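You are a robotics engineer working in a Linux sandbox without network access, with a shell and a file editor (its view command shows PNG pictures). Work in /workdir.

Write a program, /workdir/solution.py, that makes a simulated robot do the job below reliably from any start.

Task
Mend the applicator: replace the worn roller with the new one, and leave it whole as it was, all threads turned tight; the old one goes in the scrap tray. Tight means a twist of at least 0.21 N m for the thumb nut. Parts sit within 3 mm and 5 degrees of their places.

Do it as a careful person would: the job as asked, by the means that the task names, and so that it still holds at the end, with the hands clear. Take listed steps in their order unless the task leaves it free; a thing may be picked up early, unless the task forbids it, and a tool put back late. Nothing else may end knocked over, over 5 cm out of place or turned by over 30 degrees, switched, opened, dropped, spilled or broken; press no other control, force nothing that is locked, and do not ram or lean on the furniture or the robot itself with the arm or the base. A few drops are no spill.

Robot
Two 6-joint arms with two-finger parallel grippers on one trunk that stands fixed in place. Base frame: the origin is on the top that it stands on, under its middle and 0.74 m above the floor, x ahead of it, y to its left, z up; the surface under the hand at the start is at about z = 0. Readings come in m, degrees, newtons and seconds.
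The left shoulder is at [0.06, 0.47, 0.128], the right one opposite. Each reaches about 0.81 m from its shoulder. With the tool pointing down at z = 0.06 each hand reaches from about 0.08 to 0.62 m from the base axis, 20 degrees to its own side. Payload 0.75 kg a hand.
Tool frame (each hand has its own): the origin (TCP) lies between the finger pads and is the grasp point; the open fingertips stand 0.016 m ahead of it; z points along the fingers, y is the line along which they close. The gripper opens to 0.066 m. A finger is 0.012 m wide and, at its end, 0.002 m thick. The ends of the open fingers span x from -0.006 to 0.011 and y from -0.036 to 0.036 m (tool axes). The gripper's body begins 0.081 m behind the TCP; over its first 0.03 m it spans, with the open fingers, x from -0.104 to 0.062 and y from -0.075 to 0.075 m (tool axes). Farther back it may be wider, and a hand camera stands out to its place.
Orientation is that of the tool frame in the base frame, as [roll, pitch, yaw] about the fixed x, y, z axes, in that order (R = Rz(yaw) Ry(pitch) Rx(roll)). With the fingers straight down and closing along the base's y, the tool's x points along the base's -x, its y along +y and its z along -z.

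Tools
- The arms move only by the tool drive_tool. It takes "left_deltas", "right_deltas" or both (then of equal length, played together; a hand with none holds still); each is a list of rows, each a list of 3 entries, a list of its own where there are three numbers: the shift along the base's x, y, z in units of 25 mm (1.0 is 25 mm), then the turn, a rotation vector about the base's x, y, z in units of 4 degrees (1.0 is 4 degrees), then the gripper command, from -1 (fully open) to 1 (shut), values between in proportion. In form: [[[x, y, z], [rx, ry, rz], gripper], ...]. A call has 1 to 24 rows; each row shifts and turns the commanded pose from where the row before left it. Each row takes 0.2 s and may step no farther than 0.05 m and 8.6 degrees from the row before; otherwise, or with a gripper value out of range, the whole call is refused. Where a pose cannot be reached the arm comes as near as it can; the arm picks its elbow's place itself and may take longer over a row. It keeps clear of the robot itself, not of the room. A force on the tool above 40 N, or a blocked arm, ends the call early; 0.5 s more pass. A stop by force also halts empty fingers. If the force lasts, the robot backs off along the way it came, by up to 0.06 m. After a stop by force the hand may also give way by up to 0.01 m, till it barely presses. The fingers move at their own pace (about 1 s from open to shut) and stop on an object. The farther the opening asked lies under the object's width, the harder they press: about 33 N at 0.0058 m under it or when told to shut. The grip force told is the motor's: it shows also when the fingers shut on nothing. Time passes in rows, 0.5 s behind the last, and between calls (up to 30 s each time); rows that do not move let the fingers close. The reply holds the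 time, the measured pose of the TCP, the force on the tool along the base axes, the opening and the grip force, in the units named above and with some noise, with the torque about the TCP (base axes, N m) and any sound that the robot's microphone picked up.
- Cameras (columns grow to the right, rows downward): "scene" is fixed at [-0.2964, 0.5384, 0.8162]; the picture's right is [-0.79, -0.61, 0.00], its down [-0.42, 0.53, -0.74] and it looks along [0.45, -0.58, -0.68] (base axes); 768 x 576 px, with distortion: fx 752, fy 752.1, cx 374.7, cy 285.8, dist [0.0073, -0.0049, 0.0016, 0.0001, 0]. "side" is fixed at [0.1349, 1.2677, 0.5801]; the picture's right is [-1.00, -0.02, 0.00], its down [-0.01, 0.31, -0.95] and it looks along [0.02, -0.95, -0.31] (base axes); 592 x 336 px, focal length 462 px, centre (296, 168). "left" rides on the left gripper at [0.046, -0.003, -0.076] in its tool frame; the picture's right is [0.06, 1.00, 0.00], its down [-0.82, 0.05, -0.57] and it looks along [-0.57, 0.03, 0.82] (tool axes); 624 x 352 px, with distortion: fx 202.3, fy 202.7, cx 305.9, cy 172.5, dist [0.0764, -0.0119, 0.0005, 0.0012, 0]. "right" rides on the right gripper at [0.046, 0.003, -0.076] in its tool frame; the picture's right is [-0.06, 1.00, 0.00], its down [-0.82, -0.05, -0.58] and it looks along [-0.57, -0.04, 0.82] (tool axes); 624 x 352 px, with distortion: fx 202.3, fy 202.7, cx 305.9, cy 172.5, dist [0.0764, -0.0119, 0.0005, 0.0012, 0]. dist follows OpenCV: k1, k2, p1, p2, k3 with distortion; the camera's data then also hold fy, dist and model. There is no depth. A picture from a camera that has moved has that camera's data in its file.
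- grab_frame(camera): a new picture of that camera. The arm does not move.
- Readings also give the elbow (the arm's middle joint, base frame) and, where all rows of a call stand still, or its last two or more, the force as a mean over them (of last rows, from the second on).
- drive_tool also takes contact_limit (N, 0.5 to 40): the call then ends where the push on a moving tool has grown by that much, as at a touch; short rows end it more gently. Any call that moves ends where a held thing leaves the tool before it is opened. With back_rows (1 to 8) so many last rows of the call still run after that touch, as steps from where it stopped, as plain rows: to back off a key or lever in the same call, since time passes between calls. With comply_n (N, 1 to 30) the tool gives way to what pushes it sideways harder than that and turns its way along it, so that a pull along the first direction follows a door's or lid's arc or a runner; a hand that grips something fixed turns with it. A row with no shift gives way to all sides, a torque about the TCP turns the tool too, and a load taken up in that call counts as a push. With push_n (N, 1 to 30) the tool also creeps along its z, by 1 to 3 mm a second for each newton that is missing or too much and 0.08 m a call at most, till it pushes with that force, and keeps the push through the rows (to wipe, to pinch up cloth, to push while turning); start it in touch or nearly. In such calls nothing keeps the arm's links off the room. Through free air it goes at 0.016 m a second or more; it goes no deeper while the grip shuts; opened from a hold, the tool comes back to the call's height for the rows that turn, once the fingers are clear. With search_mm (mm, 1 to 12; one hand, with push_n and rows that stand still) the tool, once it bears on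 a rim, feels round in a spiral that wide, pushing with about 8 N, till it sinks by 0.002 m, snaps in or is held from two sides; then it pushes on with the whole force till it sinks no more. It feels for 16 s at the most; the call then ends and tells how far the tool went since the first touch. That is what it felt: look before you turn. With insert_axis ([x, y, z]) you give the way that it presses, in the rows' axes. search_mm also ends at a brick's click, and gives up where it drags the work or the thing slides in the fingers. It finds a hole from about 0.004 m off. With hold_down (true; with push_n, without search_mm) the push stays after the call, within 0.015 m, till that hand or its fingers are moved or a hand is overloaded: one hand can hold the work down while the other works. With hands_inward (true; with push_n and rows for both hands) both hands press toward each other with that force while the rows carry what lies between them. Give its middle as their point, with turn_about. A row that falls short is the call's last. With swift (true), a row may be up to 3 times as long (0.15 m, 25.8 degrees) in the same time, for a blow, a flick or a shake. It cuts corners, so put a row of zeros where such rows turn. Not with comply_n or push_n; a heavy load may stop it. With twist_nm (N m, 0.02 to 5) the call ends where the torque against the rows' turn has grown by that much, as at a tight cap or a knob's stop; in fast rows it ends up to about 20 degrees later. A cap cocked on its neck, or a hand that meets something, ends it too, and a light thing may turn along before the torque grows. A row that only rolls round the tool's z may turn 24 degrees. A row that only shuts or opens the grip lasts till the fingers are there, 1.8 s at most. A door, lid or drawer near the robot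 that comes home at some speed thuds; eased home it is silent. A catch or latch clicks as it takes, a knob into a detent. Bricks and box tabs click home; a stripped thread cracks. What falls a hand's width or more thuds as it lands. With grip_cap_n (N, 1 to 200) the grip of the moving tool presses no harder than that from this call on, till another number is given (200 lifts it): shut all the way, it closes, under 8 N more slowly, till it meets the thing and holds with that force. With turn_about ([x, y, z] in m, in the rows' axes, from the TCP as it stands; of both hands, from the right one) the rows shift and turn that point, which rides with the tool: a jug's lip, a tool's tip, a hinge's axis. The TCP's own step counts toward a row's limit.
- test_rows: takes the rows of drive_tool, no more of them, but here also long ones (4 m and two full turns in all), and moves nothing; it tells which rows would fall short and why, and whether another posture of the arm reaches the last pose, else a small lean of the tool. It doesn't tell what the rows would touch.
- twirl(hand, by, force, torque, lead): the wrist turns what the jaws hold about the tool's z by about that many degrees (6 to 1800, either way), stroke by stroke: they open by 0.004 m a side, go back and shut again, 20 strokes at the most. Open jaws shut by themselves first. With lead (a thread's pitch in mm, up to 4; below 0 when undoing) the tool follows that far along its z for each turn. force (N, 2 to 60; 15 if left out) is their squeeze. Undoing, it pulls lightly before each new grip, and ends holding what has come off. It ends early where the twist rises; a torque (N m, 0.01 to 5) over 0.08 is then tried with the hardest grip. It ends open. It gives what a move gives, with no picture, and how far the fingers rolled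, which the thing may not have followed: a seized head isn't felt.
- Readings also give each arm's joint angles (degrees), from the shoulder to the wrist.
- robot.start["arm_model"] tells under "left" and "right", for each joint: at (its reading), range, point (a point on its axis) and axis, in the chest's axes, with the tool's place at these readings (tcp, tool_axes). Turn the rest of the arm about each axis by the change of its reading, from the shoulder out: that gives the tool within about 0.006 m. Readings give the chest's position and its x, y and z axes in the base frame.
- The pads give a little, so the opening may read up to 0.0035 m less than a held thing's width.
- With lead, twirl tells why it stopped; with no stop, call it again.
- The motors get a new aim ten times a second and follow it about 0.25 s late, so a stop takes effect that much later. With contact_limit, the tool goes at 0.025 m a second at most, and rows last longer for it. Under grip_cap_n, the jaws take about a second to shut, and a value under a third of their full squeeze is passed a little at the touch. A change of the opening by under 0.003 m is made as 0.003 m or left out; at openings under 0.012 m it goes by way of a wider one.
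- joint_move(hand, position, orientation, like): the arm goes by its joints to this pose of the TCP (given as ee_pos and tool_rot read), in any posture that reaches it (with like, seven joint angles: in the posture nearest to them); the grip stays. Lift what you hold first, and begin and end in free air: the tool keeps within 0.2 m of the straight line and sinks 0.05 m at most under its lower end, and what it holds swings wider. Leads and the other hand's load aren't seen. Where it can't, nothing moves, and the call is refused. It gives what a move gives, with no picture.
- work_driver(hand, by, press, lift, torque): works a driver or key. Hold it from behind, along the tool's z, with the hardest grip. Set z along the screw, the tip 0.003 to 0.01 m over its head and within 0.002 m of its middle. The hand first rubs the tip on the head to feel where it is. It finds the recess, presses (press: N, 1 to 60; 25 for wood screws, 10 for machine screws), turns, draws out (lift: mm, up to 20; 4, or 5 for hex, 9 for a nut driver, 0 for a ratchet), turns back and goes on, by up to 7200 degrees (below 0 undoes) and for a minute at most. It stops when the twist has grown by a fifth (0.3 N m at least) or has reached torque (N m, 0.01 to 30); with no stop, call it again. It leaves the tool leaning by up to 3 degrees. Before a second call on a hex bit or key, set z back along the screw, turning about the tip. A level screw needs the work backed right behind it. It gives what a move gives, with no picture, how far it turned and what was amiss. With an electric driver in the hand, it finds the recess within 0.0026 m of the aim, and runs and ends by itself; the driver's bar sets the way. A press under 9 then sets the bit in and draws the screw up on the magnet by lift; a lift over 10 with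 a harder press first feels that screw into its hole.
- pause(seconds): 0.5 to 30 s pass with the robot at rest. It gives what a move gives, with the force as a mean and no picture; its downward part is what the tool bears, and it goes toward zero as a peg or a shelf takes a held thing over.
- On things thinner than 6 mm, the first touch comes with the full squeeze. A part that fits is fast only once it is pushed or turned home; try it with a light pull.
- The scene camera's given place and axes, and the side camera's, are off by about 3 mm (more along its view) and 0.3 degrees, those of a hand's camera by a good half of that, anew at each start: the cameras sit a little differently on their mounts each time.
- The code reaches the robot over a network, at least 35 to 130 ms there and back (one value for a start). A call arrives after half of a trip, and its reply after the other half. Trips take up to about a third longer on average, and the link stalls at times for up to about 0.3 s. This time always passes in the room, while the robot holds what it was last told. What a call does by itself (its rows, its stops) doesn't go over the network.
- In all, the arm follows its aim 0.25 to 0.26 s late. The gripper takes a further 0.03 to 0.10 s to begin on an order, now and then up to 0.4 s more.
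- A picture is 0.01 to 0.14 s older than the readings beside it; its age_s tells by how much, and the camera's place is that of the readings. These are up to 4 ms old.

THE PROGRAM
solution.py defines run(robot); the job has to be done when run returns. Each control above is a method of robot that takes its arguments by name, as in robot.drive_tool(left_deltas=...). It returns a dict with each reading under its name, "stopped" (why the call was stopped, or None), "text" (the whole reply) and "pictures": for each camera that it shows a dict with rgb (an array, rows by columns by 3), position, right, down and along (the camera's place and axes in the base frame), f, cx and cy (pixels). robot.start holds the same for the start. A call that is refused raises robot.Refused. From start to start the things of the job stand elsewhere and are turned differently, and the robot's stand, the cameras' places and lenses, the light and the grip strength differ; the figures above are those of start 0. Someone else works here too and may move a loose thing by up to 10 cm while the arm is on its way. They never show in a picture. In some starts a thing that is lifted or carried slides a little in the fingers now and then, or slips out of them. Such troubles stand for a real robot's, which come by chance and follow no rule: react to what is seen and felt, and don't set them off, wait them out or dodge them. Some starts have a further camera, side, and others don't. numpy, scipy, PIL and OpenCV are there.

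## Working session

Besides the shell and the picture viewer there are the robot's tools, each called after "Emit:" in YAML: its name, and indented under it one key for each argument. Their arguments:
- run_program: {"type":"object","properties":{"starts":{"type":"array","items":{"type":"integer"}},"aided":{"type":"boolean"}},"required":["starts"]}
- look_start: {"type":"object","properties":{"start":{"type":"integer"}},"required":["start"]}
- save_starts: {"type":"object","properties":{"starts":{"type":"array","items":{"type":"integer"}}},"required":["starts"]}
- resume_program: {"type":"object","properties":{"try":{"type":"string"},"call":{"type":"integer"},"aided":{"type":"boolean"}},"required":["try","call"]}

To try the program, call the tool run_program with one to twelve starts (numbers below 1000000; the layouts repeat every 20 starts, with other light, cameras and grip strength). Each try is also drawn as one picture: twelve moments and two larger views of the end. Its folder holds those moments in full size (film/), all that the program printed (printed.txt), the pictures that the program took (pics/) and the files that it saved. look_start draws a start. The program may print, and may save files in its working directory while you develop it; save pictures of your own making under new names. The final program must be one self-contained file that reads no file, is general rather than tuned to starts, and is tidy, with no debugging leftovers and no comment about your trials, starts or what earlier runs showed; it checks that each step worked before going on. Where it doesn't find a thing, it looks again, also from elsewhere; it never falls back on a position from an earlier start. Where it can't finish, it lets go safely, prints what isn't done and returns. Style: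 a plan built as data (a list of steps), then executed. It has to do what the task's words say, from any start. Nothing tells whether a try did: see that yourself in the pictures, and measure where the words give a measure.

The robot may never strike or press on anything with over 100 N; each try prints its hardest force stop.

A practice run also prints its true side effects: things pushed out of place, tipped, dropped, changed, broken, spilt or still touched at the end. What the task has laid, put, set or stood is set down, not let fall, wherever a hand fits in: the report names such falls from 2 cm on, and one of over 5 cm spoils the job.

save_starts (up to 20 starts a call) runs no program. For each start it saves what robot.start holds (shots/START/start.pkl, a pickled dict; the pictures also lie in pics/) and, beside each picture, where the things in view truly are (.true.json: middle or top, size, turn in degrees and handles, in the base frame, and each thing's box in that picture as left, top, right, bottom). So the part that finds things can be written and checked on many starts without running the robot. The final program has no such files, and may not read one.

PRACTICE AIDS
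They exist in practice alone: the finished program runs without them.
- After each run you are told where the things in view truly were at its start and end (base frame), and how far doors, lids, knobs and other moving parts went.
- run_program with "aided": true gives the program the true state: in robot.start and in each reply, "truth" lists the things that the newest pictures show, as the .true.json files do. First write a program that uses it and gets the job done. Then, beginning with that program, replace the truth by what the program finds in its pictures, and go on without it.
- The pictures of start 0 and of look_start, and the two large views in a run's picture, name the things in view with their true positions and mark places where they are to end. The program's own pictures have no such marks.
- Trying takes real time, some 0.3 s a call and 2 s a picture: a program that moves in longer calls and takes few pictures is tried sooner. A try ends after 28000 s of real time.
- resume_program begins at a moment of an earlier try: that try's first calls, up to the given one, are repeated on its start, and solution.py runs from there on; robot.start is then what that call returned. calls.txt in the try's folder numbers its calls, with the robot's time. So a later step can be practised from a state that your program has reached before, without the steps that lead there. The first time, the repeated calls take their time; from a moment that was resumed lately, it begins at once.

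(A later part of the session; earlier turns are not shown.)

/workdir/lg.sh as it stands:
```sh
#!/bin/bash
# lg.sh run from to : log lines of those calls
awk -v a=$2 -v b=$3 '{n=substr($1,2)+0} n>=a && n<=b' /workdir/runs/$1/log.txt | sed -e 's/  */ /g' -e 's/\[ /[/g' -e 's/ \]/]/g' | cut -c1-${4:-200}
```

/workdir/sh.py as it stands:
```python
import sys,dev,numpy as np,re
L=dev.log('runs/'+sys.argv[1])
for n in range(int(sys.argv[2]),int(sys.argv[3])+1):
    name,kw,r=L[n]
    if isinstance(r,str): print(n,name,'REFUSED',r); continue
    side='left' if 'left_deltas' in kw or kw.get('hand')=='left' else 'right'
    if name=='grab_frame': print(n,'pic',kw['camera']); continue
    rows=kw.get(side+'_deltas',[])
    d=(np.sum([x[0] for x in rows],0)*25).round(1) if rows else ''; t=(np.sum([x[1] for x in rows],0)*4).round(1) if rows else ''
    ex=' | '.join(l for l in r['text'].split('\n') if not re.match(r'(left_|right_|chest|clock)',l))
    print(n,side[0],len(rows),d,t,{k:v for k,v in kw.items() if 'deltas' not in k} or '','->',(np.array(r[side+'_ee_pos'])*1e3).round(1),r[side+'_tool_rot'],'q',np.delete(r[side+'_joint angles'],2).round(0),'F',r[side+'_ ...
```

View /workdir/runs/018_start104/film.png

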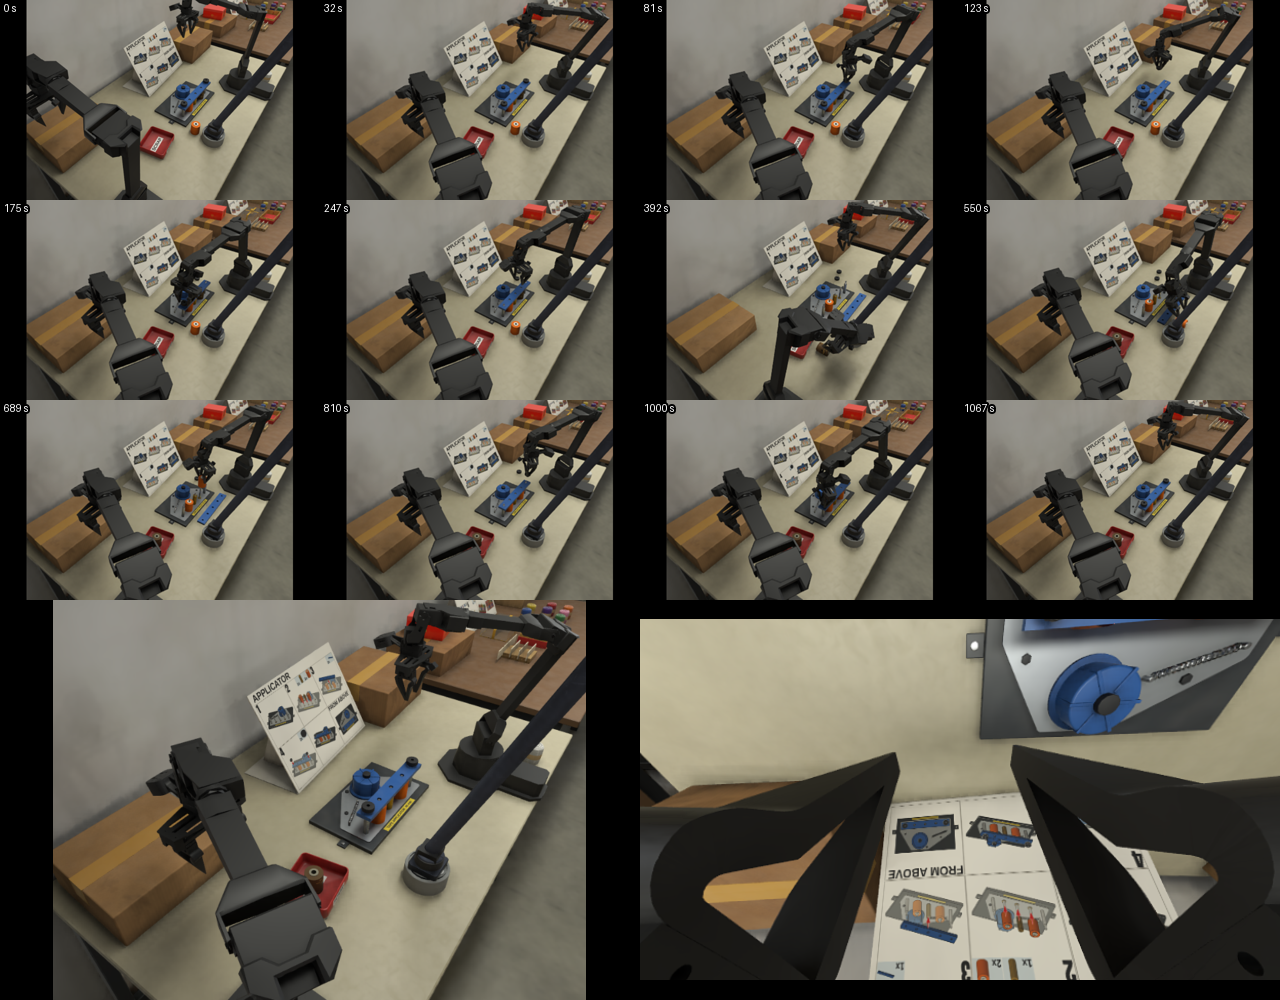

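```bash
cd /workdir; ls runs/018_start104 runs/018_start104/film; head -c 600 runs/018_start104/calls.txt; tail -n 5 runs/018_start104/calls.txt; ls runs/018_start104/pics | tail -n 8
```

```text
runs/018_start104:
calls.txt
film
film.png
pics
printed.txt
solution.py

runs/018_start104/film:
00_0s.png
01_32s.png
02_81s.png
03_123s.png
04_175s.png
05_247s.png
06_392s.png
07_550s.png
08_689s.png
09_810s.png
10_1000s.png
11_1067s.png
1 1.5 s joint_move
2 3.0 s joint_move
3 3.0 s grab_frame
4 5.4 s grab_frame
5 5.7 s grab_frame
6 6.5 s grab_frame
7 10.9 s grab_frame
8 16.4 s drive_tool
9 16.5 s grab_frame
10 21.6 s drive_tool
11 25.7 s drive_tool
12 25.8 s grab_frame
13 31.9 s drive_tool
14 34.6 s drive_tool
15 34.7 s grab_frame
16 38.5 s drive_tool
17 42.7 s drive_tool
18 42.8 s grab_frame
19 44.2 s drive_tool
20 44.3 s grab_frame
21 46.0 s drive_tool
22 46.8 s drive_tool
23 47.6 s drive_tool
24 47.7 s grab_frame
25 49.5 s drive_tool
26 52.9 s drive_tool
27 53.9 s drive_tool
28 57.3 s drive_tool
29 58.5 s drive_tool
30 61.755 1059.1 s drive_tool
756 1059.2 s grab_frame
757 1062.4 s drive_tool
758 1062.5 s grab_frame
759 1066.6 s drive_tool
746_right.json
746_right.png
809_right.json
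809_right.png
811_scene.json
811_scene.png
813_left.json
813_left.png
```

```bash
cd /workdir && cp solution.py sol_018.py && cat sol_dev.py && cp sol_dev.py solution.py
```

```text
import sys; sys.path.insert(0,'/workdir')
import dev
def run(robot): dev.run(robot)
```

Emit:
run_program:
  starts: [103,106,107,109,110,112,113,115]
  aided: true

```text
start 103: the program ran to its end; ended at 618 s after 438 calls; force stops 0; side effects: none; picture: runs/019_start103/film.png
truly, at the start (base frame, m): side plate middle [0.18, -0.15, 0.083], turned -90.0 degrees; roller middle [0.18, -0.09, 0.047], turned -90.0 degrees; brass guide middle [0.18, -0.15, 0.047], turned -90.0 degrees; roller middle [0.072, -0.067, 0.028], turned -106.0 degrees; thumb nut middle [0.18, -0.035, 0.097], turned -90.0 degrees; thumb nut middle [0.18, -0.265, 0.097], turned -90.0 degrees; worn roller middle [0.18, -0.21, 0.047], turned -90.0 degrees; scrap tray top [0.193, 0.175, 0.004], turned 100.0 degrees; taped stock carton middle [0.53, 0.36, 0.05], turned -92.0 degrees; leaflet middle [0.542, -0.207, 0.133], turned -86.0 degrees; taped stock carton middle [0.53, -0.66, 0.065], turned -88.0 degrees; scrap tray middle [0.193, 0.175, 0.018], turned 100.0 degrees
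truly, at the end (base frame, m): side plate middle [0.18, -0.149, 0.083], turned -90.0 degrees; roller middle [0.18, -0.09, 0.047], turned -90.0 degrees; brass guide middle [0.18, -0.15, 0.047], turned -90.0 degrees; roller middle [0.179, -0.21, 0.047], turned 1.0 degrees; thumb nut middle [0.18, -0.035, 0.097], turned 38.0 degrees; thumb nut middle [0.18, -0.265, 0.097], turned -163.0 degrees; worn roller middle [0.192, 0.176, 0.032], turned 180.0 degrees; scrap tray top [0.193, 0.175, 0.004], turned 100.0 degrees; scrap tray middle [0.193, 0.175, 0.018], turned 100.0 degrees; taped stock carton middle [0.53, 0.36, 0.05], turned -92.0 degrees; leaflet middle [0.542, -0.207, 0.133], turned -86.0 degrees
[226 319] T: slide the new roller onto the free pin: the new roller is not where it was
[438 618] DONE cpu 61

start 106: the program ran to its end; ended at 641 s after 476 calls; force stops 0; side effects: none; picture: runs/019_start106/film.png
truly, at the start (base frame, m): side plate middle [0.18, -0.15, 0.083], turned -90.0 degrees; roller middle [0.18, -0.09, 0.047], turned -90.0 degrees; brass guide middle [0.18, -0.15, 0.047], turned -90.0 degrees; roller middle [0.083, -0.213, 0.028], turned 70.0 degrees; thumb nut middle [0.18, -0.035, 0.097], turned -90.0 degrees; thumb nut middle [0.18, -0.265, 0.097], turned -90.0 degrees; worn roller middle [0.18, -0.21, 0.047], turned -90.0 degrees; scrap tray top [0.2, 0.215, 0.004], turned -90.0 degrees; taped stock carton middle [0.53, 0.36, 0.05], turned -92.0 degrees; leaflet middle [0.53, -0.178, 0.133], turned -77.0 degrees; scrap tray middle [0.2, 0.215, 0.018], turned -90.0 degrees
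truly, at the end (base frame, m): side plate middle [0.181, -0.149, 0.083], turned -90.0 degrees; roller middle [0.18, -0.09, 0.047], turned -90.0 degrees; brass guide middle [0.18, -0.15, 0.047], turned -90.0 degrees; roller middle [0.18, -0.211, 0.047], turned 40.0 degrees; thumb nut middle [0.18, -0.035, 0.097], turned 14.0 degrees; thumb nut middle [0.18, -0.265, 0.097], turned -169.0 degrees; worn roller middle [0.198, 0.215, 0.032], turned -39.0 degrees; scrap tray top [0.2, 0.215, 0.004], turned -90.0 degrees; scrap tray middle [0.2, 0.215, 0.018], turned -90.0 degrees; taped stock carton middle [0.53, 0.36, 0.05], turned -92.0 degrees; leaflet middle [0.53, -0.178, 0.133], turned -77.0 degrees
[476 641] DONE cpu 62

start 107: the program ran to its end; ended at 704 s after 472 calls; force stops 0; side effects: none; picture: runs/019_start107/film.png
truly, at the start (base frame, m): side plate middle [0.18, -0.15, 0.083], turned -90.0 degrees; roller middle [0.18, -0.09, 0.047], turned -90.0 degrees; brass guide middle [0.18, -0.15, 0.047], turned -90.0 degrees; roller middle [0.16, 0.072, 0.028], turned -175.0 degrees; thumb nut middle [0.18, -0.035, 0.097], turned -90.0 degrees; thumb nut middle [0.18, -0.265, 0.097], turned -90.0 degrees; worn roller middle [0.18, -0.21, 0.047], turned -90.0 degrees; scrap tray top [0.2, 0.215, 0.004], turned -90.0 degrees; leaflet middle [0.448, -0.041, 0.133], turned -89.0 degrees; scrap tray middle [0.2, 0.215, 0.018], turned -90.0 degrees; taped stock carton middle [0.53, 0.36, 0.05], turned -92.0 degrees; taped stock carton middle [0.53, -0.66, 0.065], turned -88.0 degrees
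truly, at the end (base frame, m): side plate middle [0.181, -0.15, 0.083], turned -90.0 degrees; roller middle [0.18, -0.09, 0.047], turned -90.0 degrees; brass guide middle [0.18, -0.15, 0.047], turned -90.0 degrees; roller middle [0.18, -0.21, 0.047], turned -166.0 degrees; thumb nut middle [0.18, -0.035, 0.097], turned -78.0 degrees; thumb nut middle [0.18, -0.265, 0.097], turned 49.0 degrees; worn roller middle [0.199, 0.216, 0.032], turned -75.0 degrees; scrap tray top [0.2, 0.215, 0.004], turned -90.0 degrees; scrap tray middle [0.2, 0.215, 0.018], turned -90.0 degrees; taped stock carton middle [0.53, 0.36, 0.05], turned -92.0 degrees; leaflet middle [0.448, -0.041, 0.133], turned -89.0 degrees
[135 218] T: unscrew the second thumb nut and lay it aside: the second nut is not where it was
[391 572] T: screw the second thumb nut on tight: the second nut has shifted in the fingers
[472 704] DONE cpu 68

start 109: the program ran to its end; ended at 961 s after 719 calls; force stops 1, the hardest at 47 N; side effects: none; picture: runs/019_start109/film.png
truly, at the start (base frame, m): side plate middle [0.18, -0.15, 0.083], turned -90.0 degrees; roller middle [0.18, -0.09, 0.047], turned -90.0 degrees; brass guide middle [0.18, -0.15, 0.047], turned -90.0 degrees; roller middle [0.265, 0.058, 0.028], turned 141.0 degrees; thumb nut middle [0.18, -0.035, 0.097], turned -90.0 degrees; thumb nut middle [0.18, -0.265, 0.097], turned -90.0 degrees; worn roller middle [0.18, -0.21, 0.047], turned -90.0 degrees; scrap tray top [0.182, 0.184, 0.004], turned 12.0 degrees; taped stock carton middle [0.53, 0.36, 0.05], turned -92.0 degrees; leaflet middle [0.485, -0.157, 0.133], turned -74.0 degrees; scrap tray middle [0.182, 0.184, 0.018], turned 12.0 degrees;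 taped stock carton middle [0.53, -0.66, 0.065], turned -88.0 degrees
truly, at the end (base frame, m): side plate middle [0.18, -0.15, 0.083], turned -90.0 degrees; roller middle [0.18, -0.09, 0.047], turned -90.0 degrees; brass guide middle [0.18, -0.15, 0.047], turned -90.0 degrees; roller middle [0.18, -0.211, 0.047], turned 132.0 degrees; thumb nut middle [0.18, -0.035, 0.097], turned -73.0 degrees; thumb nut middle [0.18, -0.265, 0.097], turned 5.0 degrees; worn roller middle [0.183, 0.185, 0.032], turned -24.0 degrees; scrap tray top [0.182, 0.184, 0.004], turned 12.0 degrees; scrap tray middle [0.182, 0.184, 0.018], turned 12.0 degrees; taped stock carton middle [0.53, 0.36, 0.05], turned -92.0 degrees; leaflet middle [0.485, -0.157, 0.133], turned -74.0 degrees
[267 365] !! stopped in row 4 (right hand): the held thing left the tool; the commanded pose is now the measured one []
[267 367] T: put the side plate back: the side plate slipped out of the fingers
[321 436] T: screw the first thumb nut on tight: the first nut has shifted in the fingers
[366 494] T: screw the first thumb nut on tight: the first nut has shifted in the fingers
[411 551] T: screw the first thumb nut on tight: the first nut has shifted in the fingers
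[528 723] !! stopped in row 1 (right hand): the held thing left the tool; the commanded pose is now the measured one []
[528 724] T: screw the second thumb nut on tight: the second nut slipped out of the fingers
[620 848] !! stopped in row 1 (right hand): the force on the tool passed its limit at 47 N (the readings are from after the stop);
[620 849] T: screw the second thumb nut on tight: the right hand was stopped in row 1 (right hand): the force on the tool passed i
[670 908] T: screw the second thumb nut on tight: the second nut is stiff before it reaches the plate
[693 929] T: screw the second thumb nut on tight: the second nut is stiff before it reaches the plate
[719 961] DONE cpu 102

start 110: the program ran to its end; ended at 637 s after 432 calls; force stops 0; side effects: none; picture: runs/019_start110/film.png
truly, at the start (base frame, m): side plate middle [0.13, -0.15, 0.083], turned -90.0 degrees; roller middle [0.13, -0.09, 0.047], turned -90.0 degrees; brass guide middle [0.13, -0.15, 0.047], turned -90.0 degrees; roller middle [0.138, 0.098, 0.028], turned -102.0 degrees; thumb nut middle [0.13, -0.035, 0.097], turned -90.0 degrees; thumb nut middle [0.13, -0.265, 0.097], turned -90.0 degrees; worn roller middle [0.13, -0.21, 0.047], turned -90.0 degrees; scrap tray top [0.15, 0.215, 0.004], turned -90.0 degrees; taped stock carton middle [0.48, 0.36, 0.05], turned -92.0 degrees; taped stock carton middle [0.48, -0.66, 0.065], turned -88.0 degrees; leaflet middle [0.477, -0.107, 0.133], turned -81.0 degrees
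truly, at the end (base frame, m): side plate middle [0.13, -0.15, 0.083], turned -90.0 degrees; roller middle [0.13, -0.09, 0.047], turned -90.0 degrees; brass guide middle [0.13, -0.15, 0.047], turned -90.0 degrees; roller middle [0.13, -0.21, 0.047], turned -97.0 degrees; thumb nut middle [0.13, -0.035, 0.097], turned 149.0 degrees; thumb nut middle [0.13, -0.265, 0.097], turned 57.0 degrees; worn roller middle [0.149, 0.214, 0.032], turned 6.0 degrees; scrap tray top [0.15, 0.215, 0.004], turned -90.0 degrees; scrap tray middle [0.15, 0.215, 0.018], turned -90.0 degrees; taped stock carton middle [0.48, 0.36, 0.05], turned -92.0 degrees; leaflet middle [0.477, -0.107, 0.133], turned -81.0 degrees; taped stock carton middle [0.48, -0.66, 0.065], turned -88.0 degrees
[432 637] DONE cpu 54

start 112: the program ran to its end; ended at 711 s after 496 calls; force stops 0; side effects: none; picture: runs/019_start112/film.png
truly, at the start (base frame, m): side plate middle [0.18, -0.15, 0.083], turned -90.0 degrees; roller middle [0.18, -0.09, 0.047], turned -90.0 degrees; brass guide middle [0.18, -0.15, 0.047], turned -90.0 degrees; roller middle [0.286, 0.1, 0.028], turned -118.0 degrees; thumb nut middle [0.18, -0.035, 0.097], turned -90.0 degrees; thumb nut middle [0.18, -0.265, 0.097], turned -90.0 degrees; worn roller middle [0.18, -0.21, 0.047], turned -90.0 degrees; scrap tray top [0.2, 0.215, 0.004], turned -90.0 degrees; leaflet middle [0.489, -0.177, 0.133], turned -76.0 degrees; scrap tray middle [0.2, 0.215, 0.018], turned -90.0 degrees
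truly, at the end (base frame, m): side plate middle [0.179, -0.15, 0.083], turned -90.0 degrees; roller middle [0.18, -0.09, 0.047], turned -90.0 degrees; brass guide middle [0.18, -0.15, 0.047], turned -90.0 degrees; roller middle [0.18, -0.21, 0.047], turned -139.0 degrees; thumb nut middle [0.18, -0.035, 0.097], turned 36.0 degrees; thumb nut middle [0.18, -0.265, 0.097], turned 59.0 degrees; worn roller middle [0.199, 0.215, 0.032], turned -26.0 degrees; scrap tray top [0.2, 0.215, 0.004], turned -90.0 degrees; scrap tray middle [0.2, 0.215, 0.018], turned -90.0 degrees; leaflet middle [0.489, -0.177, 0.133], turned -76.0 degrees; taped stock carton middle [0.53, 0.36, 0.05], turned -92.0 degrees
[360 470] T: screw the first thumb nut on tight: the first nut has shifted in the fingers
[496 711] DONE cpu 66

start 113: the program ran to its end; ended at 776 s after 571 calls; force stops 0; side effects: none; picture: runs/019_start113/film.png
truly, at the start (base frame, m): side plate middle [0.18, -0.15, 0.083], turned -90.0 degrees; roller middle [0.18, -0.09, 0.047], turned -90.0 degrees; brass guide middle [0.18, -0.15, 0.047], turned -90.0 degrees; roller middle [0.104, 0.036, 0.028], turned -18.0 degrees; thumb nut middle [0.18, -0.035, 0.097], turned -90.0 degrees; thumb nut middle [0.18, -0.265, 0.097], turned -90.0 degrees; worn roller middle [0.18, -0.21, 0.047], turned -90.0 degrees; scrap tray top [0.159, 0.152, 0.004], turned -94.0 degrees; leaflet middle [0.521, -0.162, 0.133], turned -84.0 degrees; taped stock carton middle [0.53, 0.36, 0.05], turned -92.0 degrees
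truly, at the end (base frame, m): side plate middle [0.181, -0.151, 0.083], turned -90.0 degrees; roller middle [0.18, -0.09, 0.047], turned -90.0 degrees; brass guide middle [0.18, -0.15, 0.047], turned -90.0 degrees; roller middle [0.18, -0.21, 0.047], turned 3.0 degrees; thumb nut middle [0.18, -0.035, 0.097], turned 32.0 degrees; thumb nut middle [0.18, -0.265, 0.097], turned 69.0 degrees; worn roller middle [0.158, 0.153, 0.032], turned -27.0 degrees; scrap tray top [0.159, 0.151, 0.004], turned -94.0 degrees; scrap tray middle [0.159, 0.151, 0.018], turned -94.0 degrees; taped stock carton middle [0.53, 0.36, 0.05], turned -92.0 degrees; leaflet middle [0.521, -0.162, 0.133], turned -84.0 degrees
[420 526] T: screw the first thumb nut on tight: the first nut has shifted in the fingers
[571 776] DONE cpu 76

start 115: the program ran to its end; ended at 610 s after 446 calls; force stops 0; side effects: none; picture: runs/019_start115/film.png
truly, at the start (base frame, m): side plate middle [0.13, -0.15, 0.083], turned -90.0 degrees; roller middle [0.13, -0.09, 0.047], turned -90.0 degrees; brass guide middle [0.13, -0.15, 0.047], turned -90.0 degrees; roller middle [0.067, 0.078, 0.028], turned -110.0 degrees; thumb nut middle [0.13, -0.035, 0.097], turned -90.0 degrees; thumb nut middle [0.13, -0.265, 0.097], turned -90.0 degrees; worn roller middle [0.13, -0.21, 0.047], turned -90.0 degrees; scrap tray top [0.15, 0.215, 0.004], turned -90.0 degrees; taped stock carton middle [0.48, 0.36, 0.05], turned -92.0 degrees; leaflet middle [0.448, -0.144, 0.133], turned -76.0 degrees
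truly, at the end (base frame, m): side plate middle [0.129, -0.15, 0.083], turned -90.0 degrees; roller middle [0.13, -0.09, 0.047], turned -90.0 degrees; brass guide middle [0.13, -0.15, 0.047], turned -90.0 degrees; roller middle [0.13, -0.21, 0.047], turned -108.0 degrees; thumb nut middle [0.13, -0.035, 0.097], turned 73.0 degrees; thumb nut middle [0.13, -0.265, 0.097], turned 59.0 degrees; worn roller middle [0.149, 0.214, 0.032], turned -12.0 degrees; scrap tray top [0.15, 0.215, 0.004], turned -90.0 degrees; scrap tray middle [0.15, 0.215, 0.018], turned -90.0 degrees; taped stock carton middle [0.48, 0.36, 0.05], turned -92.0 degrees; leaflet middle [0.448, -0.144, 0.133], turned -76.0 degrees; taped stock carton middle [0.48, -0.66, 0.065], turned -88.0 degrees
[446 610] DONE cpu 57
```

```bash
cd /workdir; ./lg.sh 019_start109 300 322 215; echo; ./lg.sh 019_start109 352 366 215 | grep -v sight; echo; ./lg.sh 019_start107 372 391 215 | grep -v sight;  echo; ./lg.sh 019_start112 340 360 215 | grep -v sight; echo; ./lg.sh 019_start113 400 420 215 | grep -v sight
```

```text
[303 408] creep False 6 miss [0.8 0.2 -0.9 -0.1 -0. -0.2] r tool [183.1 -147.3 94.7] yaw 90 lean 0.8 q6 -24 lag [2.2 -0.5 -5.2] w 0.0398 F [-1.3 -3.4 10.8] T 0.0
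[306 408] sight r True 598 0.96 jump [0.4 0.2 0.1 0. 0.1 -0.1]
[306 408] confirm side plate True 305 1.00 ag 0.97 at [183.8 -146.2 78.1] d [-0.1 -0. 0.1 0. 0. 0.] | true [179 -150 83] d [0.9 -0. 0.1] tilt 0.0/0 yaw -0.15/-90.0
[306 408] === 8 screw the first thumb nut on tight (cpu 47)
[306 408] reach_for first nut r use 0 cost 0.0 open 0.053 lean 0 askew 0 tilt 0
[307 417] travel miss [-0.7 -3.2 -5.4 0.8 0.3 -0.] r tool [273.4 -357.9 65.5] yaw -53 lean 0.9 q6 77 lag [-0.2 -3.4 -5.3] w 0.0526 F [1.1 0.8 2.3] T -0.01
[308 417] sight r False 47 0.96 jump [0. 0. 0. 0. 0. 0.]
[308 417] confirm first nut True 79 0.99 ag 0.99 at [272.1 -360.3 1.9] d [-0.7 0.8 0.8 0. -0. -0.] | true [269 -364 9] d [-0.9 -0.1 1.9] tilt 0.0/0 yaw -74.0
[313 422] creep True 4 miss [-0.2 -0.5 0.7 0.4 0.2 -0.2] r tool [272.3 -359.8 21.8] yaw -53 lean 0.4 q6 76 lag [0.8 -2.5 -5.1] w 0.0526 F [0.2 0.8 2.9] T 0.02
[314 422] sight r False 19 0.41 jump [0. 0. 0. 0. 0. 0.]
[314 422] confirm first nut True 99 0.91 ag 0.81 at [271.5 -360.1 0.7] d [-0.6 0.2 -1.2 0. 0. -0.] | true [269 -364 9] d [-1.4 0.1 0.7] tilt 0.0/0 yaw -74.0
[314 422] creep True 0 miss [-0.8 -0.3 -0.5 0.4 0.2 -0.2] r tool [272.3 -359.8 21.8] yaw -53 lean 0.4 q6 76 lag [0.8 -2.5 -5.1] w 0.0526 F [0.2 0.8 2.9] T 0.02
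[315 424] take first nut foot [0.7 -0. 20.5] axis [0.1 0.] r tool [272. -360.6 21.2] yaw -53 lean 0.1 q6 75 lag [0.9 -1.6 -4.6] w 0.0277 F [-2. 0.2 2.3] T 0.0
[318 426] creep True 3 miss [-0.5 -0.3 -0.3 0.5 -0.7 0.2] r tool [272.7 -360.2 29.6] yaw -53 lean 0.8 q6 76 lag [5.6 0.4 1.9] w 0.0277 F [-0.5 -0.6 -4.8] T -0.02
[320 436] travel miss [-1.1 -0.5 -3.7 0.9 -0.9 0.4] r tool [184.7 -260. 140.2] yaw -139 lean 1.2 q6 -165 lag [-1.2 -0.5 -3.7] w 0.0277 F [0.5 -0.6 1.5] T -0.01
[321 436] sight r True 179 0.86 jump [0.9 -0.5 -1.3 -0.1 -0.1 0.]
[321 436] load True 62 0.97 ag 0.97 foot [1.5 0. 25.6] axis [-6.3 -0.] d [0.8 0. 5.1 -0. 6.5 -0.] | true [182 -264 122] d [-0.2 -0.3 0.3] tilt 5.2/6 yaw -162.0
[321 436] T: screw the first thumb nut on tight: the first nut has shifted in the fingers
[321 436] recover

[353 483] travel miss [-0. -1.9 -4.6 0.8 -0.8 0.6] r tool [183.6 -258.2 140.4] yaw -139 lean 1.0 q6 -164 lag [0.1 -1.8 -4.7] w 0.0277 F [0.9 1. 2.3] T -0.02
[354 483] load True 60 0.97 ag 0.97 foot [-0. -0.1 21.1] axis [-0.4 -0.] d [-1.1 -0.1 1.3 -0. 0.4 0.] | true [179 -263 128] d [0.2 0.5 0.1] tilt 0.7/1 yaw 15.0
[358 488] creep True 4 miss [-0.1 0.5 0.4 0.3 -0.4 -0.1] r tool [184.7 -259.8 119.6] yaw -139 lean 0.8 q6 -166 lag [0. -1.5 -4.6] w 0.0277 F [0.4 0.9 1.4] T 0.03
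[359 488] load True 62 0.95 ag 0.97 foot [-0.1 -0.1 21.3] axis [-0.3 -0.] d [-0.1 -0.1 0.2 -0. -0. -0.] | true [181 -264 107] d [-0.2 0.2 0.4] tilt 0.5/1 yaw 16.0
[365 494] align 6 miss [1.4 0.5 -0. 0.7 -0.4 0.1]
[366 494] load True 62 0.97 ag 0.98 foot [-1.3 0.1 21.7] axis [-4.2 -0.] d [-1.2 0.2 0.4 -0. 3.8 -0.] | true [178 -264 108] d [-0.2 -0.7 -0.2] tilt 3.0/4 yaw 22.0
[366 494] T: screw the first thumb nut on tight: the first nut has shifted in the fingers
[366 494] recover

[372 550] creep True 3 miss [-0.8 0.2 -0.9 0.6 0.1 -0.6] r tool [179.8 -43.6 120.8] yaw -122 lean 1.1 q6 -166 lag [-3.3 0. -0.8] w 0.0287 F [-1. 0.3 2.1] T -0.02
[373 550] load True 60 0.97 ag 0.96 foot [0.1 0.1 20.8] axis [-0.4 -0.] d [0. 0.1 -0.2 -0. -0.3 -0.] | true [181 -35 108] d [-0.1 0.7 1.3] tilt 0.7/2 yaw -45.0
[380 557] creep False 7 miss [-0.6 -2. -2.2 -1.6 0.3 -0.] r tool [179.4 -42.2 118.9] yaw -123 lean 1.3 q6 -165 lag [-5.5 -8.4 -14.8] w 0.0278 F [3.3 6.7 17.8] T -0.03
[386 566] pull True 4 r tool [174.8 -50.6 126.1] yaw -93 lean 2.5 q6 165 lag [-3. 3.1 9.9] w 0.0276 F [-1. -3.1 -2.8] T 0.0
[387 570] creep True 0 miss [0. 0. 0. 0. 0. 0.] r tool [174.9 -50.8 131.2] yaw -123 lean 2.6 q6 -164 lag [-3.8 2.8 9.5] w 0.0276 F [-0.4 0.5 -0.5] T -0.03
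[390 572] creep True 2 miss [-0.3 -0.8 1.3 0.2 0.1 0.4] r tool [179.1 -42.8 118.5] yaw -123 lean 0.5 q6 -165 lag [-4.9 1.3 3.8] w 0.0276 F [0.9 2.4 5.1] T -0.02
[391 572] load True 56 0.89 ag 0.96 foot [-3.7 -0.1 19.8] axis [1.7 -0.] d [-3.8 -0.2 -1. 0. -2.1 0.] | true [179 -37 106] d [0.2 0.7 1.6] tilt 2.3/4 yaw -60.0
[391 572] T: screw the second thumb nut on tight: the second nut has shifted in the fingers
[391 572] recover

[341 450] creep True 3 miss [0.6 -0.5 -0.1 -0.1 -0.1 -0.1] r tool [283.8 -371.9 23.2] yaw 81 lean 0.1 q6 -55 lag [-0.2 0.3 -2.4] w 0.0529 F [1.3 0.8 2.7] T 0.05
[342 450] confirm first nut True 89 0.85 ag 0.91 at [284.3 -372.3 2.1] d [-0.1 0.1 -0.5 -0. 0. -0.] | true [282 -368 9] d [0.3 -1.1 2.1] tilt 0.0/0 yaw -87.0
[342 450] creep True 0 miss [0.4 -0.4 -0.3 -0. -0.1 -0.1] r tool [283.9 -371.9 23.] yaw 81 lean 0.1 q6 -55 lag [-0.2 0.3 -2.4] w 0.0529 F [1.3 0.8 2.7] T 0.05
[343 453] take first nut foot [0.4 -0. 20.3] axis [-0.2 0.] r tool [284.4 -371.9 22.5] yaw 81 lean 0.2 q6 -55 lag [-0.7 0.3 -1.9] w 0.0287 F [1.4 -0.4 4.9] T 0.01
[346 455] creep True 3 miss [-0.2 -0.1 -0.8 0.5 -0.6 -0.1] r tool [284.9 -371.7 31.2] yaw 81 lean 0.6 q6 -55 lag [4.8 3.1 3.9] w 0.0287 F [-1. -0.7 -3.1] T -0.03
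[348 461] travel miss [-1.1 2.1 -2.4 0.4 0.1 0.2] r tool [183.6 -269.9 138.8] yaw -135 lean 0.5 q6 -165 lag [-1.1 2.1 -2.5] w 0.0287 F [-0.1 0.7 1.5] T 0.0
[349 461] load True 60 0.98 ag 0.96 foot [-0.2 -0. 21.4] axis [0. 0.] d [-0.6 -0. 1.1 0. -0.3 0.] | true [180 -267 125] d [1.2 0.1 0.8] tilt 0.5/0 yaw 57.0
[352 465] creep True 3 miss [-0.1 -0.7 -0.3 0.1 -0.3 -0.1] r tool [183.1 -266.7 120.7] yaw -135 lean 0.2 q6 -165 lag [0.2 1.5 -2.3] w 0.0287 F [0.4 0. 2.4] T 0.03
[353 465] load True 59 0.97 ag 0.95 foot [-0.2 -0. 21.5] axis [-0.1 0.] d [0. 0. 0.1 -0. 0.1 0.] | true [180 -264 108] d [0.9 0.5 0.3] tilt 0.2/0 yaw 57.0
[359 470] align 6 miss [1.5 2.3 0.1 0.6 -0.5 -0.1]
[360 470] load True 59 0.98 ag 0.96 foot [-0.6 -0. 22.5] axis [-6. -0.] d [-0.4 0. 0.9 -0. 5.9 0.] | true [178 -268 107] d [0.4 0.4 -0.1] tilt 5.1/6 yaw 71.0
[360 470] T: screw the first thumb nut on tight: the first nut has shifted in the fingers
[360 470] recover

[400 502] load True 63 0.98 ag 0.93 foot [-0.1 -0.1 21.3] axis [-0.8 0.] d [-0.7 -0.1 0.8 0. 0.7 -0.] | true [181 -268 123] d [-0.6 0.1 0.6] tilt 0.3/1 yaw 57.0
[400 502] creep True 0 miss [0. 0. 0. 0. 0. 0.] r tool [178.3 -271.9 135.9] yaw -137 lean 0.6 q6 -166 lag [-1.1 3.1 0.4] w 0.0286 F [1.3 -1.2 1.5] T -0.01
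[403 505] creep True 2 miss [-0.3 0.1 -0.9 0.1 0. -0.2] r tool [178.7 -268.2 121.2] yaw -137 lean 0.9 q6 -165 lag [-0.5 3.4 0.2] w 0.0286 F [1.2 0. 2.8] T 0.03
[404 505] load True 64 0.96 ag 0.97 foot [0.1 -0.2 21.1] axis [-1.1 0.] d [0.2 -0. -0.2 0. 0.3 -0.] | true [181 -264 109] d [-0.5 -0. 0.2] tilt 0.3/1 yaw 57.0
[410 511] creep False 6 miss [-0.8 -1.6 -1. -0.8 0.5 -0.] r tool [179. -266.9 118.2] yaw -137 lean 0.3 q6 -165 lag [-1.6 -3. -6.] w 0.0277 F [-0.1 4.4 18.4] T 0.07
[414 518] pull True 2 r tool [176.7 -274.1 123.4] yaw -107 lean 2.7 q6 165 lag [-0.7 2.3 4.7] w 0.0277 F [0.5 0.8 -2.7] T -0.03
[415 522] creep True 0 miss [0. 0. 0. 0. 0. 0.] r tool [177. -274.9 128.] yaw -138 lean 2.8 q6 -164 lag [-1.3 2.7 4.3] w 0.0277 F [1.5 1.2 -0.6] T -0.03
[419 526] creep True 3 miss [-0.2 0.3 1.8 0.2 -0.1 -0.2] r tool [178.6 -268.4 118.3] yaw -137 lean 1.4 q6 -165 lag [-3.9 0.6 0.9] w 0.0277 F [1.5 1.4 4.8] T 0.0
[420 526] load True 56 0.89 ag 0.95 foot [-3.6 0.1 20.] axis [1.8 -0.1] d [-3.7 0.2 -1.1 -0.1 -2.9 -0.] | true [179 -267 107] d [-0.3 0.1 0.6] tilt 3.1/6 yaw 73.0
[420 526] T: screw the first thumb nut on tight: the first nut has shifted in the fingers
[420 526] recover
```

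```bash
cd /workdir && python3 sh.py 019_start112 350 360 0 | cut -c1-200; echo; python3 sh.py 019_start107 368 387 0 | cut -c1-220; ./lg.sh 019_start107 360 373 200
```

```text
350 r 1 [-0.4  2.  -7. ] [ 0.1 -0.   0.1]  -> [ 182.6 -270.8  131.7] [178.9, 2.2, 43.6] q [  59.  -19.  128.   -0.   73. -165.] F [-0.4, 0.6, 1.8] w 0.0287 
351 r 1 [ 0.6  1.1 -7. ] [ 0.1 -0.  -0. ]  -> [ 182.4 -269.   124.9] [179.3, 2.0, 43.6] q [  59.  -18.  129.   -0.   71. -165.] F [-0.1, 0.5, 1.2] w 0.0287 
352 r 1 [ 0.8 -0.5 -3.4] [ 0.  -0.1 -0. ]  -> [ 183.5 -268.9  121.3] [179.3, 2.0, 43.6] q [  58.  -18.  130.   -0.   70. -165.] F [0.4, 0.0, 2.4] w 0.0287 
353 pic right
354 r 1 [-0.1 -0.7  0. ] [0. 0. 0.]  -> [ 183.5 -268.6  120.4] [179.4, 1.9, 43.6] q [  58.  -18.  130.   -0.   70. -165.] F [1.4, 0.8, 2.5] w 0.0287 
355 r 1 [-0.2 -1.   0. ] [0. 0. 0.]  -> [ 183.9 -269.5  119.4] [179.3, 2.0, 43.5] q [  58.  -18.  130.   -0.   70. -165.] F [1.5, 3.1, 1.1] w 0.0277 
356 r 1 [-0.5 -0.2  1.6] [0. 0. 0.]  -> [ 183.9 -269.5  119.3] [179.3, 1.9, 43.5] q [  58.  -18.  130.   -0.   70. -165.] F [1.9, 4.2, -0.1] w 0.0277 
357 r 1 [-0.5 -0.2  1.7] [0. 0. 0.]  -> [ 183.9 -269.6  119.4] [179.3, 1.9, 43.6] q [  58.  -18.  130.   -0.   70. -165.] F [4.2, 6.1, -3.6] w 0.0277 
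358 r 1 [-0.5 -0.2  1.6] [0. 0. 0.]  -> [ 182.1 -271.8  120.9] [179.1, 2.6, 43.6] q [  58.  -18.  130.   -0.   71. -165.] F [2.0, 2.4, -2.3] w 0.0277 
359 r 1 [1.1 1.8 0. ] [0. 0. 0.]  -> [ 182.  -271.8  121. ] [179.1, 2.7, 43.7] q [  59.  -18.  130.   -0.   71. -165.] F [0.0, -0.9, -3.1] w 0.0277 
360 pic right

368 r 23 [ 99.6 130.4  98.9] [ -4.5   4.7 117.9]  -> [184.5 -35.1 132.1] [177.6, 2.0, 63.3] q [  75.   22.   79.   -2.   82. -168.] F [-0.9, 1.1, 2.0] w 0.0287 
369 pic right
370 r 1 [-1.   0.6 -7. ] [ 0.3  0.  -1.6]  -> [184.4 -34.8 125.1] [177.7, 1.9, 62.1] q [  75.   22.   80.   -2.   81. -167.] F [0.5, 1.4, 2.1] w 0.0287 
371 r 1 [-0.9  0.3 -7. ] [ 0.3  0.  -1. ]  -> [184.3 -35.2 116.8] [177.7, 1.5, 60.9] q [  75.   22.   81.   -2.   79. -166.] F [0.4, -1.0, 1.1] w 0.0287 
372 r 1 [-0.9  0.4 -1.2] [ 0.2  0.1 -0.4]  -> [184.1 -35.  116.5] [177.8, 1.5, 60.8] q [  75.   22.   81.   -2.   79. -166.] F [-1.0, 0.3, 2.1] w 0.0287 
373 pic right
374 r 1 [-0.5  0.2 -3.7] [ 0.2 -0.  -0.2]  -> [183.6 -34.2 114.6] [177.9, 1.5, 60.3] q [  75.   22.   81.   -2.   78. -165.] F [1.7, -0.1, 8.0] w 0.0278 
375 r 1 [-0.  -0.4 -2.2] [ 0.2 -0.1  0.1]  -> [183.6 -34.1 114.5] [178.1, 0.8, 60.2] q [  75.   22.   82.   -2.   78. -165.] F [1.5, 0.5, 12.8] w 0.0278 
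376 r 1 [-0.1 -0.7 -2.2] [-0.  -0.   0.1]  -> [183.8 -33.8 114.4] [178.2, 0.4, 60.4] q [  75.   21.   82.   -2.   77. -165.] F [1.1, 1.1, 12.1] w 0.0278 
377 r 1 [-0.3 -1.1 -2.1] [-0.1  0.   0.1]  -> [183.9 -33.5 114.3] [178.4, 0.0, 60.5] q [  75.   21.   83.   -2.   76. -165.] F [1.6, 2.7, 15.6] w 0.0278 
378 r 1 [-0.4 -1.5 -2.1] [-0.3  0.   0. ]  -> [184.  -33.3 114.2] [178.5, -0.4, 60.5] q [  75.   21.   83.   -2.   76. -165.] F [2.5, 3.5, 15.0] w 0.0278 
379 r 1 [-0.5 -1.8 -2. ] [-0.4  0.1  0. ]  -> [184.  -33.5 114.2] [178.6, -0.7, 60.4] q [  75.   21.   84.   -2.   75. -165.] F [1.9, 6.2, 17.0] w 0.0278 
380 r 1 [-0.5 -1.7 -2. ] [-0.5  0.1  0.1]  -> [184.  -33.6 114.2] [178.6, -0.7, 60.6] q [  75.   21.   84.   -2.   75. -165.] F [3.3, 6.7, 17.8] w 0.0278 
381 r 6 [0. 0. 0.] [0. 0. 0.] {'push_n': 4} -> [182.6 -38.2 114.1] [178.2, 0.7, 60.6] q [  75.   21.   84.   -2.   77. -165.] F [1.2, -0.2, 4.8] w 0.0277 
382 r 14 [0. 0. 0.] [   7.1   -8.6 -329.8] {'push_n': 4} -> [175.8 -39.2 114.3] [178.8, 2.3, 91.7] q [ 76.  21.  84.  -2.  78. 164.] F [-2.3, -3.7, 4.7] w 0.0276 
383 r 2 [0. 0. 6.] [0. 0. 0.]  -> [179.  -42.5 113.9] [179.1, 3.1, 90.8] q [ 75.  21.  83.  -2.  78. 165.] F [-1.0, -4.5, -1.4] w 0.0276 
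384 r 2 [0. 0. 4.] [0. 0. 0.]  -> [179.1 -42.4 117.3] [179.1, 3.3, 90.8] q [ 75.  21.  83.  -2.  79. 165.] F [-0.5, -5.9, -0.5] w 0.0276 
385 r 2 [0. 0. 4.] [0. 0. 0.]  -> [178.9 -43.1 119.3] [179.2, 3.6, 90.8] q [ 75.  21.  82.  -2.  80. 165.] F [-1.8, -4.6, -2.0] w 0.0276 
386 r 2 [0. 0. 4.] [0. 0. 0.]  -> [178.8 -42.3 122.4] [179.2, 3.7, 90.8] q [ 75.  21.  82.  -2.  81. 165.] F [-1.0, -3.1, -2.8] w 0.0276 
387 r 14 [0. 0. 4.] [ -7.3  13.  329.4]  -> [179.6 -42.  126.8] [177.2, 2.8, 60.0] q [  75.   21.   81.   -2.   82. -164.] F [-0.4, 0.5, -0.5] w 0.0276 
[362 536] creep True 4 miss [0.6 -0.2 0.8 0.1 0. 0.2] r tool [79.8 -179.5 21.1] yaw 121 lean 0.1 q6 -38 lag [-1. -1.8 -3.6] w 0.0525 F [0.6 0.7 3.] T -0.05
[363 536] sight r True 114 0.70 jump [0.1 0.2 0.5 0.1 -0. -0.1]
[363 536] confirm second nut True 97 0.91 ag 0.43 at [80.4 -179.8 0.6] d [-0. -0. -0.7 -0. -0. 0.] | true [81 -169 9] d [0.7 -1.2 0.6] tilt 0.0/0 yaw -160.0
[363 536] creep True 0 miss [0.5 -0.4 -0.5 0. 0.1 0.3] r tool [79.9 -179.4 21.6] yaw 121 lean 0.1 q6 -38 lag [-1. -1.8 -3.6] w 0.0525 F [0.6 0.7 3.] T -0.05
[364 538] take second nut foot [0.5 0. 20.6] axis [-0. -0.] r tool [79.8 -179.6 21.2] yaw 121 lean 0.1 q6 -38 lag [-0.9 -1.6 -3.2] w 0.0287 F [-0.6 -1.9 4.3] T 0.04
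[367 541] creep True 3 miss [-0.5 0.6 0.6 1.1 -0.2 -0.] r tool [80.3 -179.7 28.6] yaw 121 lean 1.0 q6 -38 lag [-1.5 5. 6.4] w 0.0287 F [0.5 -0.3 -4.5] T -0.02
[368 546] travel miss [-1. -1.1 -1.1 1.3 -0.2 -3.2] r tool [179.7 -43. 137.6] yaw -120 lean 1.4 q6 -168 lag [-1. -1.1 -1.1] w 0.0287 F [-0.9 1.1 2.] T -0.03
[369 546] sight r True 270 0.95 jump [0.5 -0.9 -1.4 -0.2 0. 0.]
[369 546] load True 54 0.92 ag 0.96 foot [0.1 0. 20.9] axis [-0.7 -0.] d [-0.4 0.1 0.4 -0. 0.6 0.] | true [182 -35 124] d [-0.6 0.3 0.3] tilt 1.0/2 yaw -42.0
[372 550] creep True 3 miss [-0.8 0.2 -0.9 0.6 0.1 -0.6] r tool [179.8 -43.6 120.8] yaw -122 lean 1.1 q6 -166 lag [-3.3 0. -0.8] w 0.0287 F [-1. 0.3 2.1] T -0.02
[373 550] sight r True 254 0.93 jump [-0.3 -0. 0.3 0.1 0.1 -0.3]
[373 550] load True 60 0.97 ag 0.96 foot [0.1 0.1 20.8] axis [-0.4 -0.] d [0. 0.1 -0.2 -0. -0.3 -0.] | true [181 -35 108] d [-0.1 0.7 1.3] tilt 0.7/2 yaw -45.0
```

```bash
cd /workdir && for f in runs/01[1-59]_*/log.txt; do awk -v f=$f '/=== 8/{on=1} on&&/pull True/{t++} on&&/pull False/{n++} on&&/align 6/{a++} END{if(on) printf "%s:%d/%d/a%d ",substr(f,7,2) "_" substr(f,15,3),t,n,a}' $f; done; echo; diff <(sed -n '/def creep/,/def set_opening/p' src_v2/d_hand.py) <(sed -n '/def creep/,/def set_opening/p' src/d_hand.py); diff <(sed -n '/def line_up/,/def slide_on/p;/def start_nut/,/def nip_up/p' src_v2/g_job.py) <(sed -n '/def line_up/,/def slide_on/p;/def start_nut/,/def nip_up/p' src/g_job.py)
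```

```text
11_0/l:0/0/a0 11_10/:0/2/a0 11_2/l:0/2/a0 11_3/l:0/2/a1 11_4/l:0/2/a2 11_7/l:0/2/a0 11_8/l:0/2/a0 13_0/l:0/2/a0 13_11/:0/2/a0 13_12/:0/2/a1 13_13/:1/2/a1 13_14/:0/2/a0 13_15/:0/2/a2 13_17/:0/2/a2 13_5/l:0/2/a0 13_6/l:0/2/a0 13_9/l:0/2/a0 19_103:0/2/a0 19_106:0/2/a1 19_107:1/2/a0 19_109:0/2/a7 19_110:0/2/a0 19_112:0/2/a1 19_113:1/2/a0 19_115:0/2/a0 
3,6c3,8
<         way, idle = np.sign(self.miss(goal)[2]), None
<         for _ in range(int(abs(self.miss(goal)[2]) / stride) + 7):
<             step, height = self.miss(goal), self.tool[2, 3]
<             if way * step[2] < 0.001:
---
>         line, idle = UP if self.load else rising(goal), None
>         line = line * np.sign(self.miss(goal)[:3] @ line)
>         for _ in range(int(self.miss(goal)[:3] @ line / stride) + 7):
>             step, before = self.miss(goal), self.tool[:3, 3]
>             left = step[:3] @ line
>             if left < 0.001:
8,11c10,13
<             step[2] = way * min(stride, 0.8 * way * step[2] + 0.0003)
<             self.drive([step * (0.8, 0.8, 1.0, 0.3, 0.3, 0.5)])
<             idle = self.force[2] if idle is None else idle
<             if way * (idle - self.force[2]) > limit and (self.tool[2, 3] - height) / step[2] < 0.6:
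---
>             advance = min(stride, 0.8 * left + 0.0003)
>             self.drive([np.r_[0.8 * (step[:3] - left * line) + advance * line, step[3:] * (0.3, 0.3, 0.5)]])
>             idle = np.clip(self.force, -8.0, 8.0) if idle is None else idle
>             if (idle - self.force) @ line > limit and (self.tool[:3, 3] - before) @ line < 0.6 * advance:
6a7,8
>             if not hand.holds_squarely():
>                 raise Trouble(f"the {part.name} has shifted in the fingers")
25c27
<         tool = hand.wound(self.tool_for(hand, nut, nut.seat, hand.held), -WRIST_END)
---
>         tool = hand.wound(nut.seat @ inverse(hand.held), -WRIST_END)
30,31d31
<             if not hand.holds_squarely():
<                 break
```

```bash
cd /workdir && cat > an5.py <<'EOF'
import sys,glob,dev,numpy as np
for f in sorted(glob.glob('runs/019*')+glob.glob('runs/013*')):
    L=dev.log(f); A=[];B=[]
    for n,(name,kw,r) in L.items():
        if name!='drive_tool' or isinstance(r,str) or len(kw)>1 or r['stopped']: continue
        side=list(kw)[0].split('_')[0]; rows=kw[side+'_deltas']; F=np.array(r[side+'_force']); z=r[side+'_ee_pos'][2]; d=np.sum([x[0] for x in rows],0)*25
        if r[side+'_width']>.05 and abs(d[2])>4 or z>.15: A.append(np.r_[np.hypot(*F[:2]),F[2]])
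    A=np.array(A); print(f[5:],len(A),'lat 50/95/max',np.percentile(A[:,0],[50,95,100]).round(1),'z min/5/95/max',np.percentile(A[:,1],[0,5,95,100]).round(1))
EOF
python3 an5.py
```

```text
013_start0 72 lat 50/95/max [ 0.9  7.8 13.1] z min/5/95/max [-3.8 -3.1  2.5  3.2]
013_start1 52 lat 50/95/max [0.9 4.2 7.3] z min/5/95/max [-4.  -3.1  2.9  3.1]
013_start11 57 lat 50/95/max [1.1 3.8 6.5] z min/5/95/max [-4.3 -3.7  2.9  3.4]
013_start12 62 lat 50/95/max [1.1 4.2 9.1] z min/5/95/max [-3.8 -3.1  2.9  3.3]
013_start13 62 lat 50/95/max [ 0.9  6.  10.2] z min/5/95/max [-4.  -3.5  2.8  3.9]
013_start14 57 lat 50/95/max [ 1.1  4.3 12.9] z min/5/95/max [-4.1 -3.8  2.9  3.1]
013_start15 60 lat 50/95/max [ 1.   8.7 13. ] z min/5/95/max [-4.4 -3.5  3.1  3.6]
013_start16 41 lat 50/95/max [ 1.2  8.4 11. ] z min/5/95/max [-4.1 -3.6  2.9  4. ]
013_start17 67 lat 50/95/max [1.  3.9 7.3] z min/5/95/max [-4.3 -3.4  2.8  3.3]
013_start5 73 lat 50/95/max [ 0.9  4.  10. ] z min/5/95/max [-4.  -3.6  2.7 21.2]
013_start6 62 lat 50/95/max [ 1.3  6.  13.1] z min/5/95/max [-3.9 -3.6  3.1  3.4]
013_start9 61 lat 50/95/max [ 0.9 10.9 12.9] z min/5/95/max [-4.9 -3.5  3.   3.3]
019_start103 62 lat 50/95/max [0.8 4.1 5.6] z min/5/95/max [-5.  -3.6  3.   3.5]
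019_start106 58 lat 50/95/max [ 1.   5.3 13.5] z min/5/95/max [-3.7 -3.6  3.2  4. ]
019_start107 66 lat 50/95/max [0.9 4.4 8.5] z min/5/95/max [-4.6 -3.8  3.1  3.4]
019_start109 129 lat 50/95/max [ 1.1  6.8 12. ] z min/5/95/max [-4.7 -3.7  3.1  4. ]
019_start110 59 lat 50/95/max [ 1.1 11.1 15.2] z min/5/95/max [-4.2 -3.5  3.1  3.7]
019_start112 69 lat 50/95/max [1.  3.5 5.9] z min/5/95/max [-4.  -3.7  3.1  3.2]
019_start113 59 lat 50/95/max [0.9 4.7 9. ] z min/5/95/max [-3.9 -3.3  3.2  3.3]
019_start115 57 lat 50/95/max [ 1.  11.5 13.8] z min/5/95/max [-4.2 -3.4  3.1  3.4]
```

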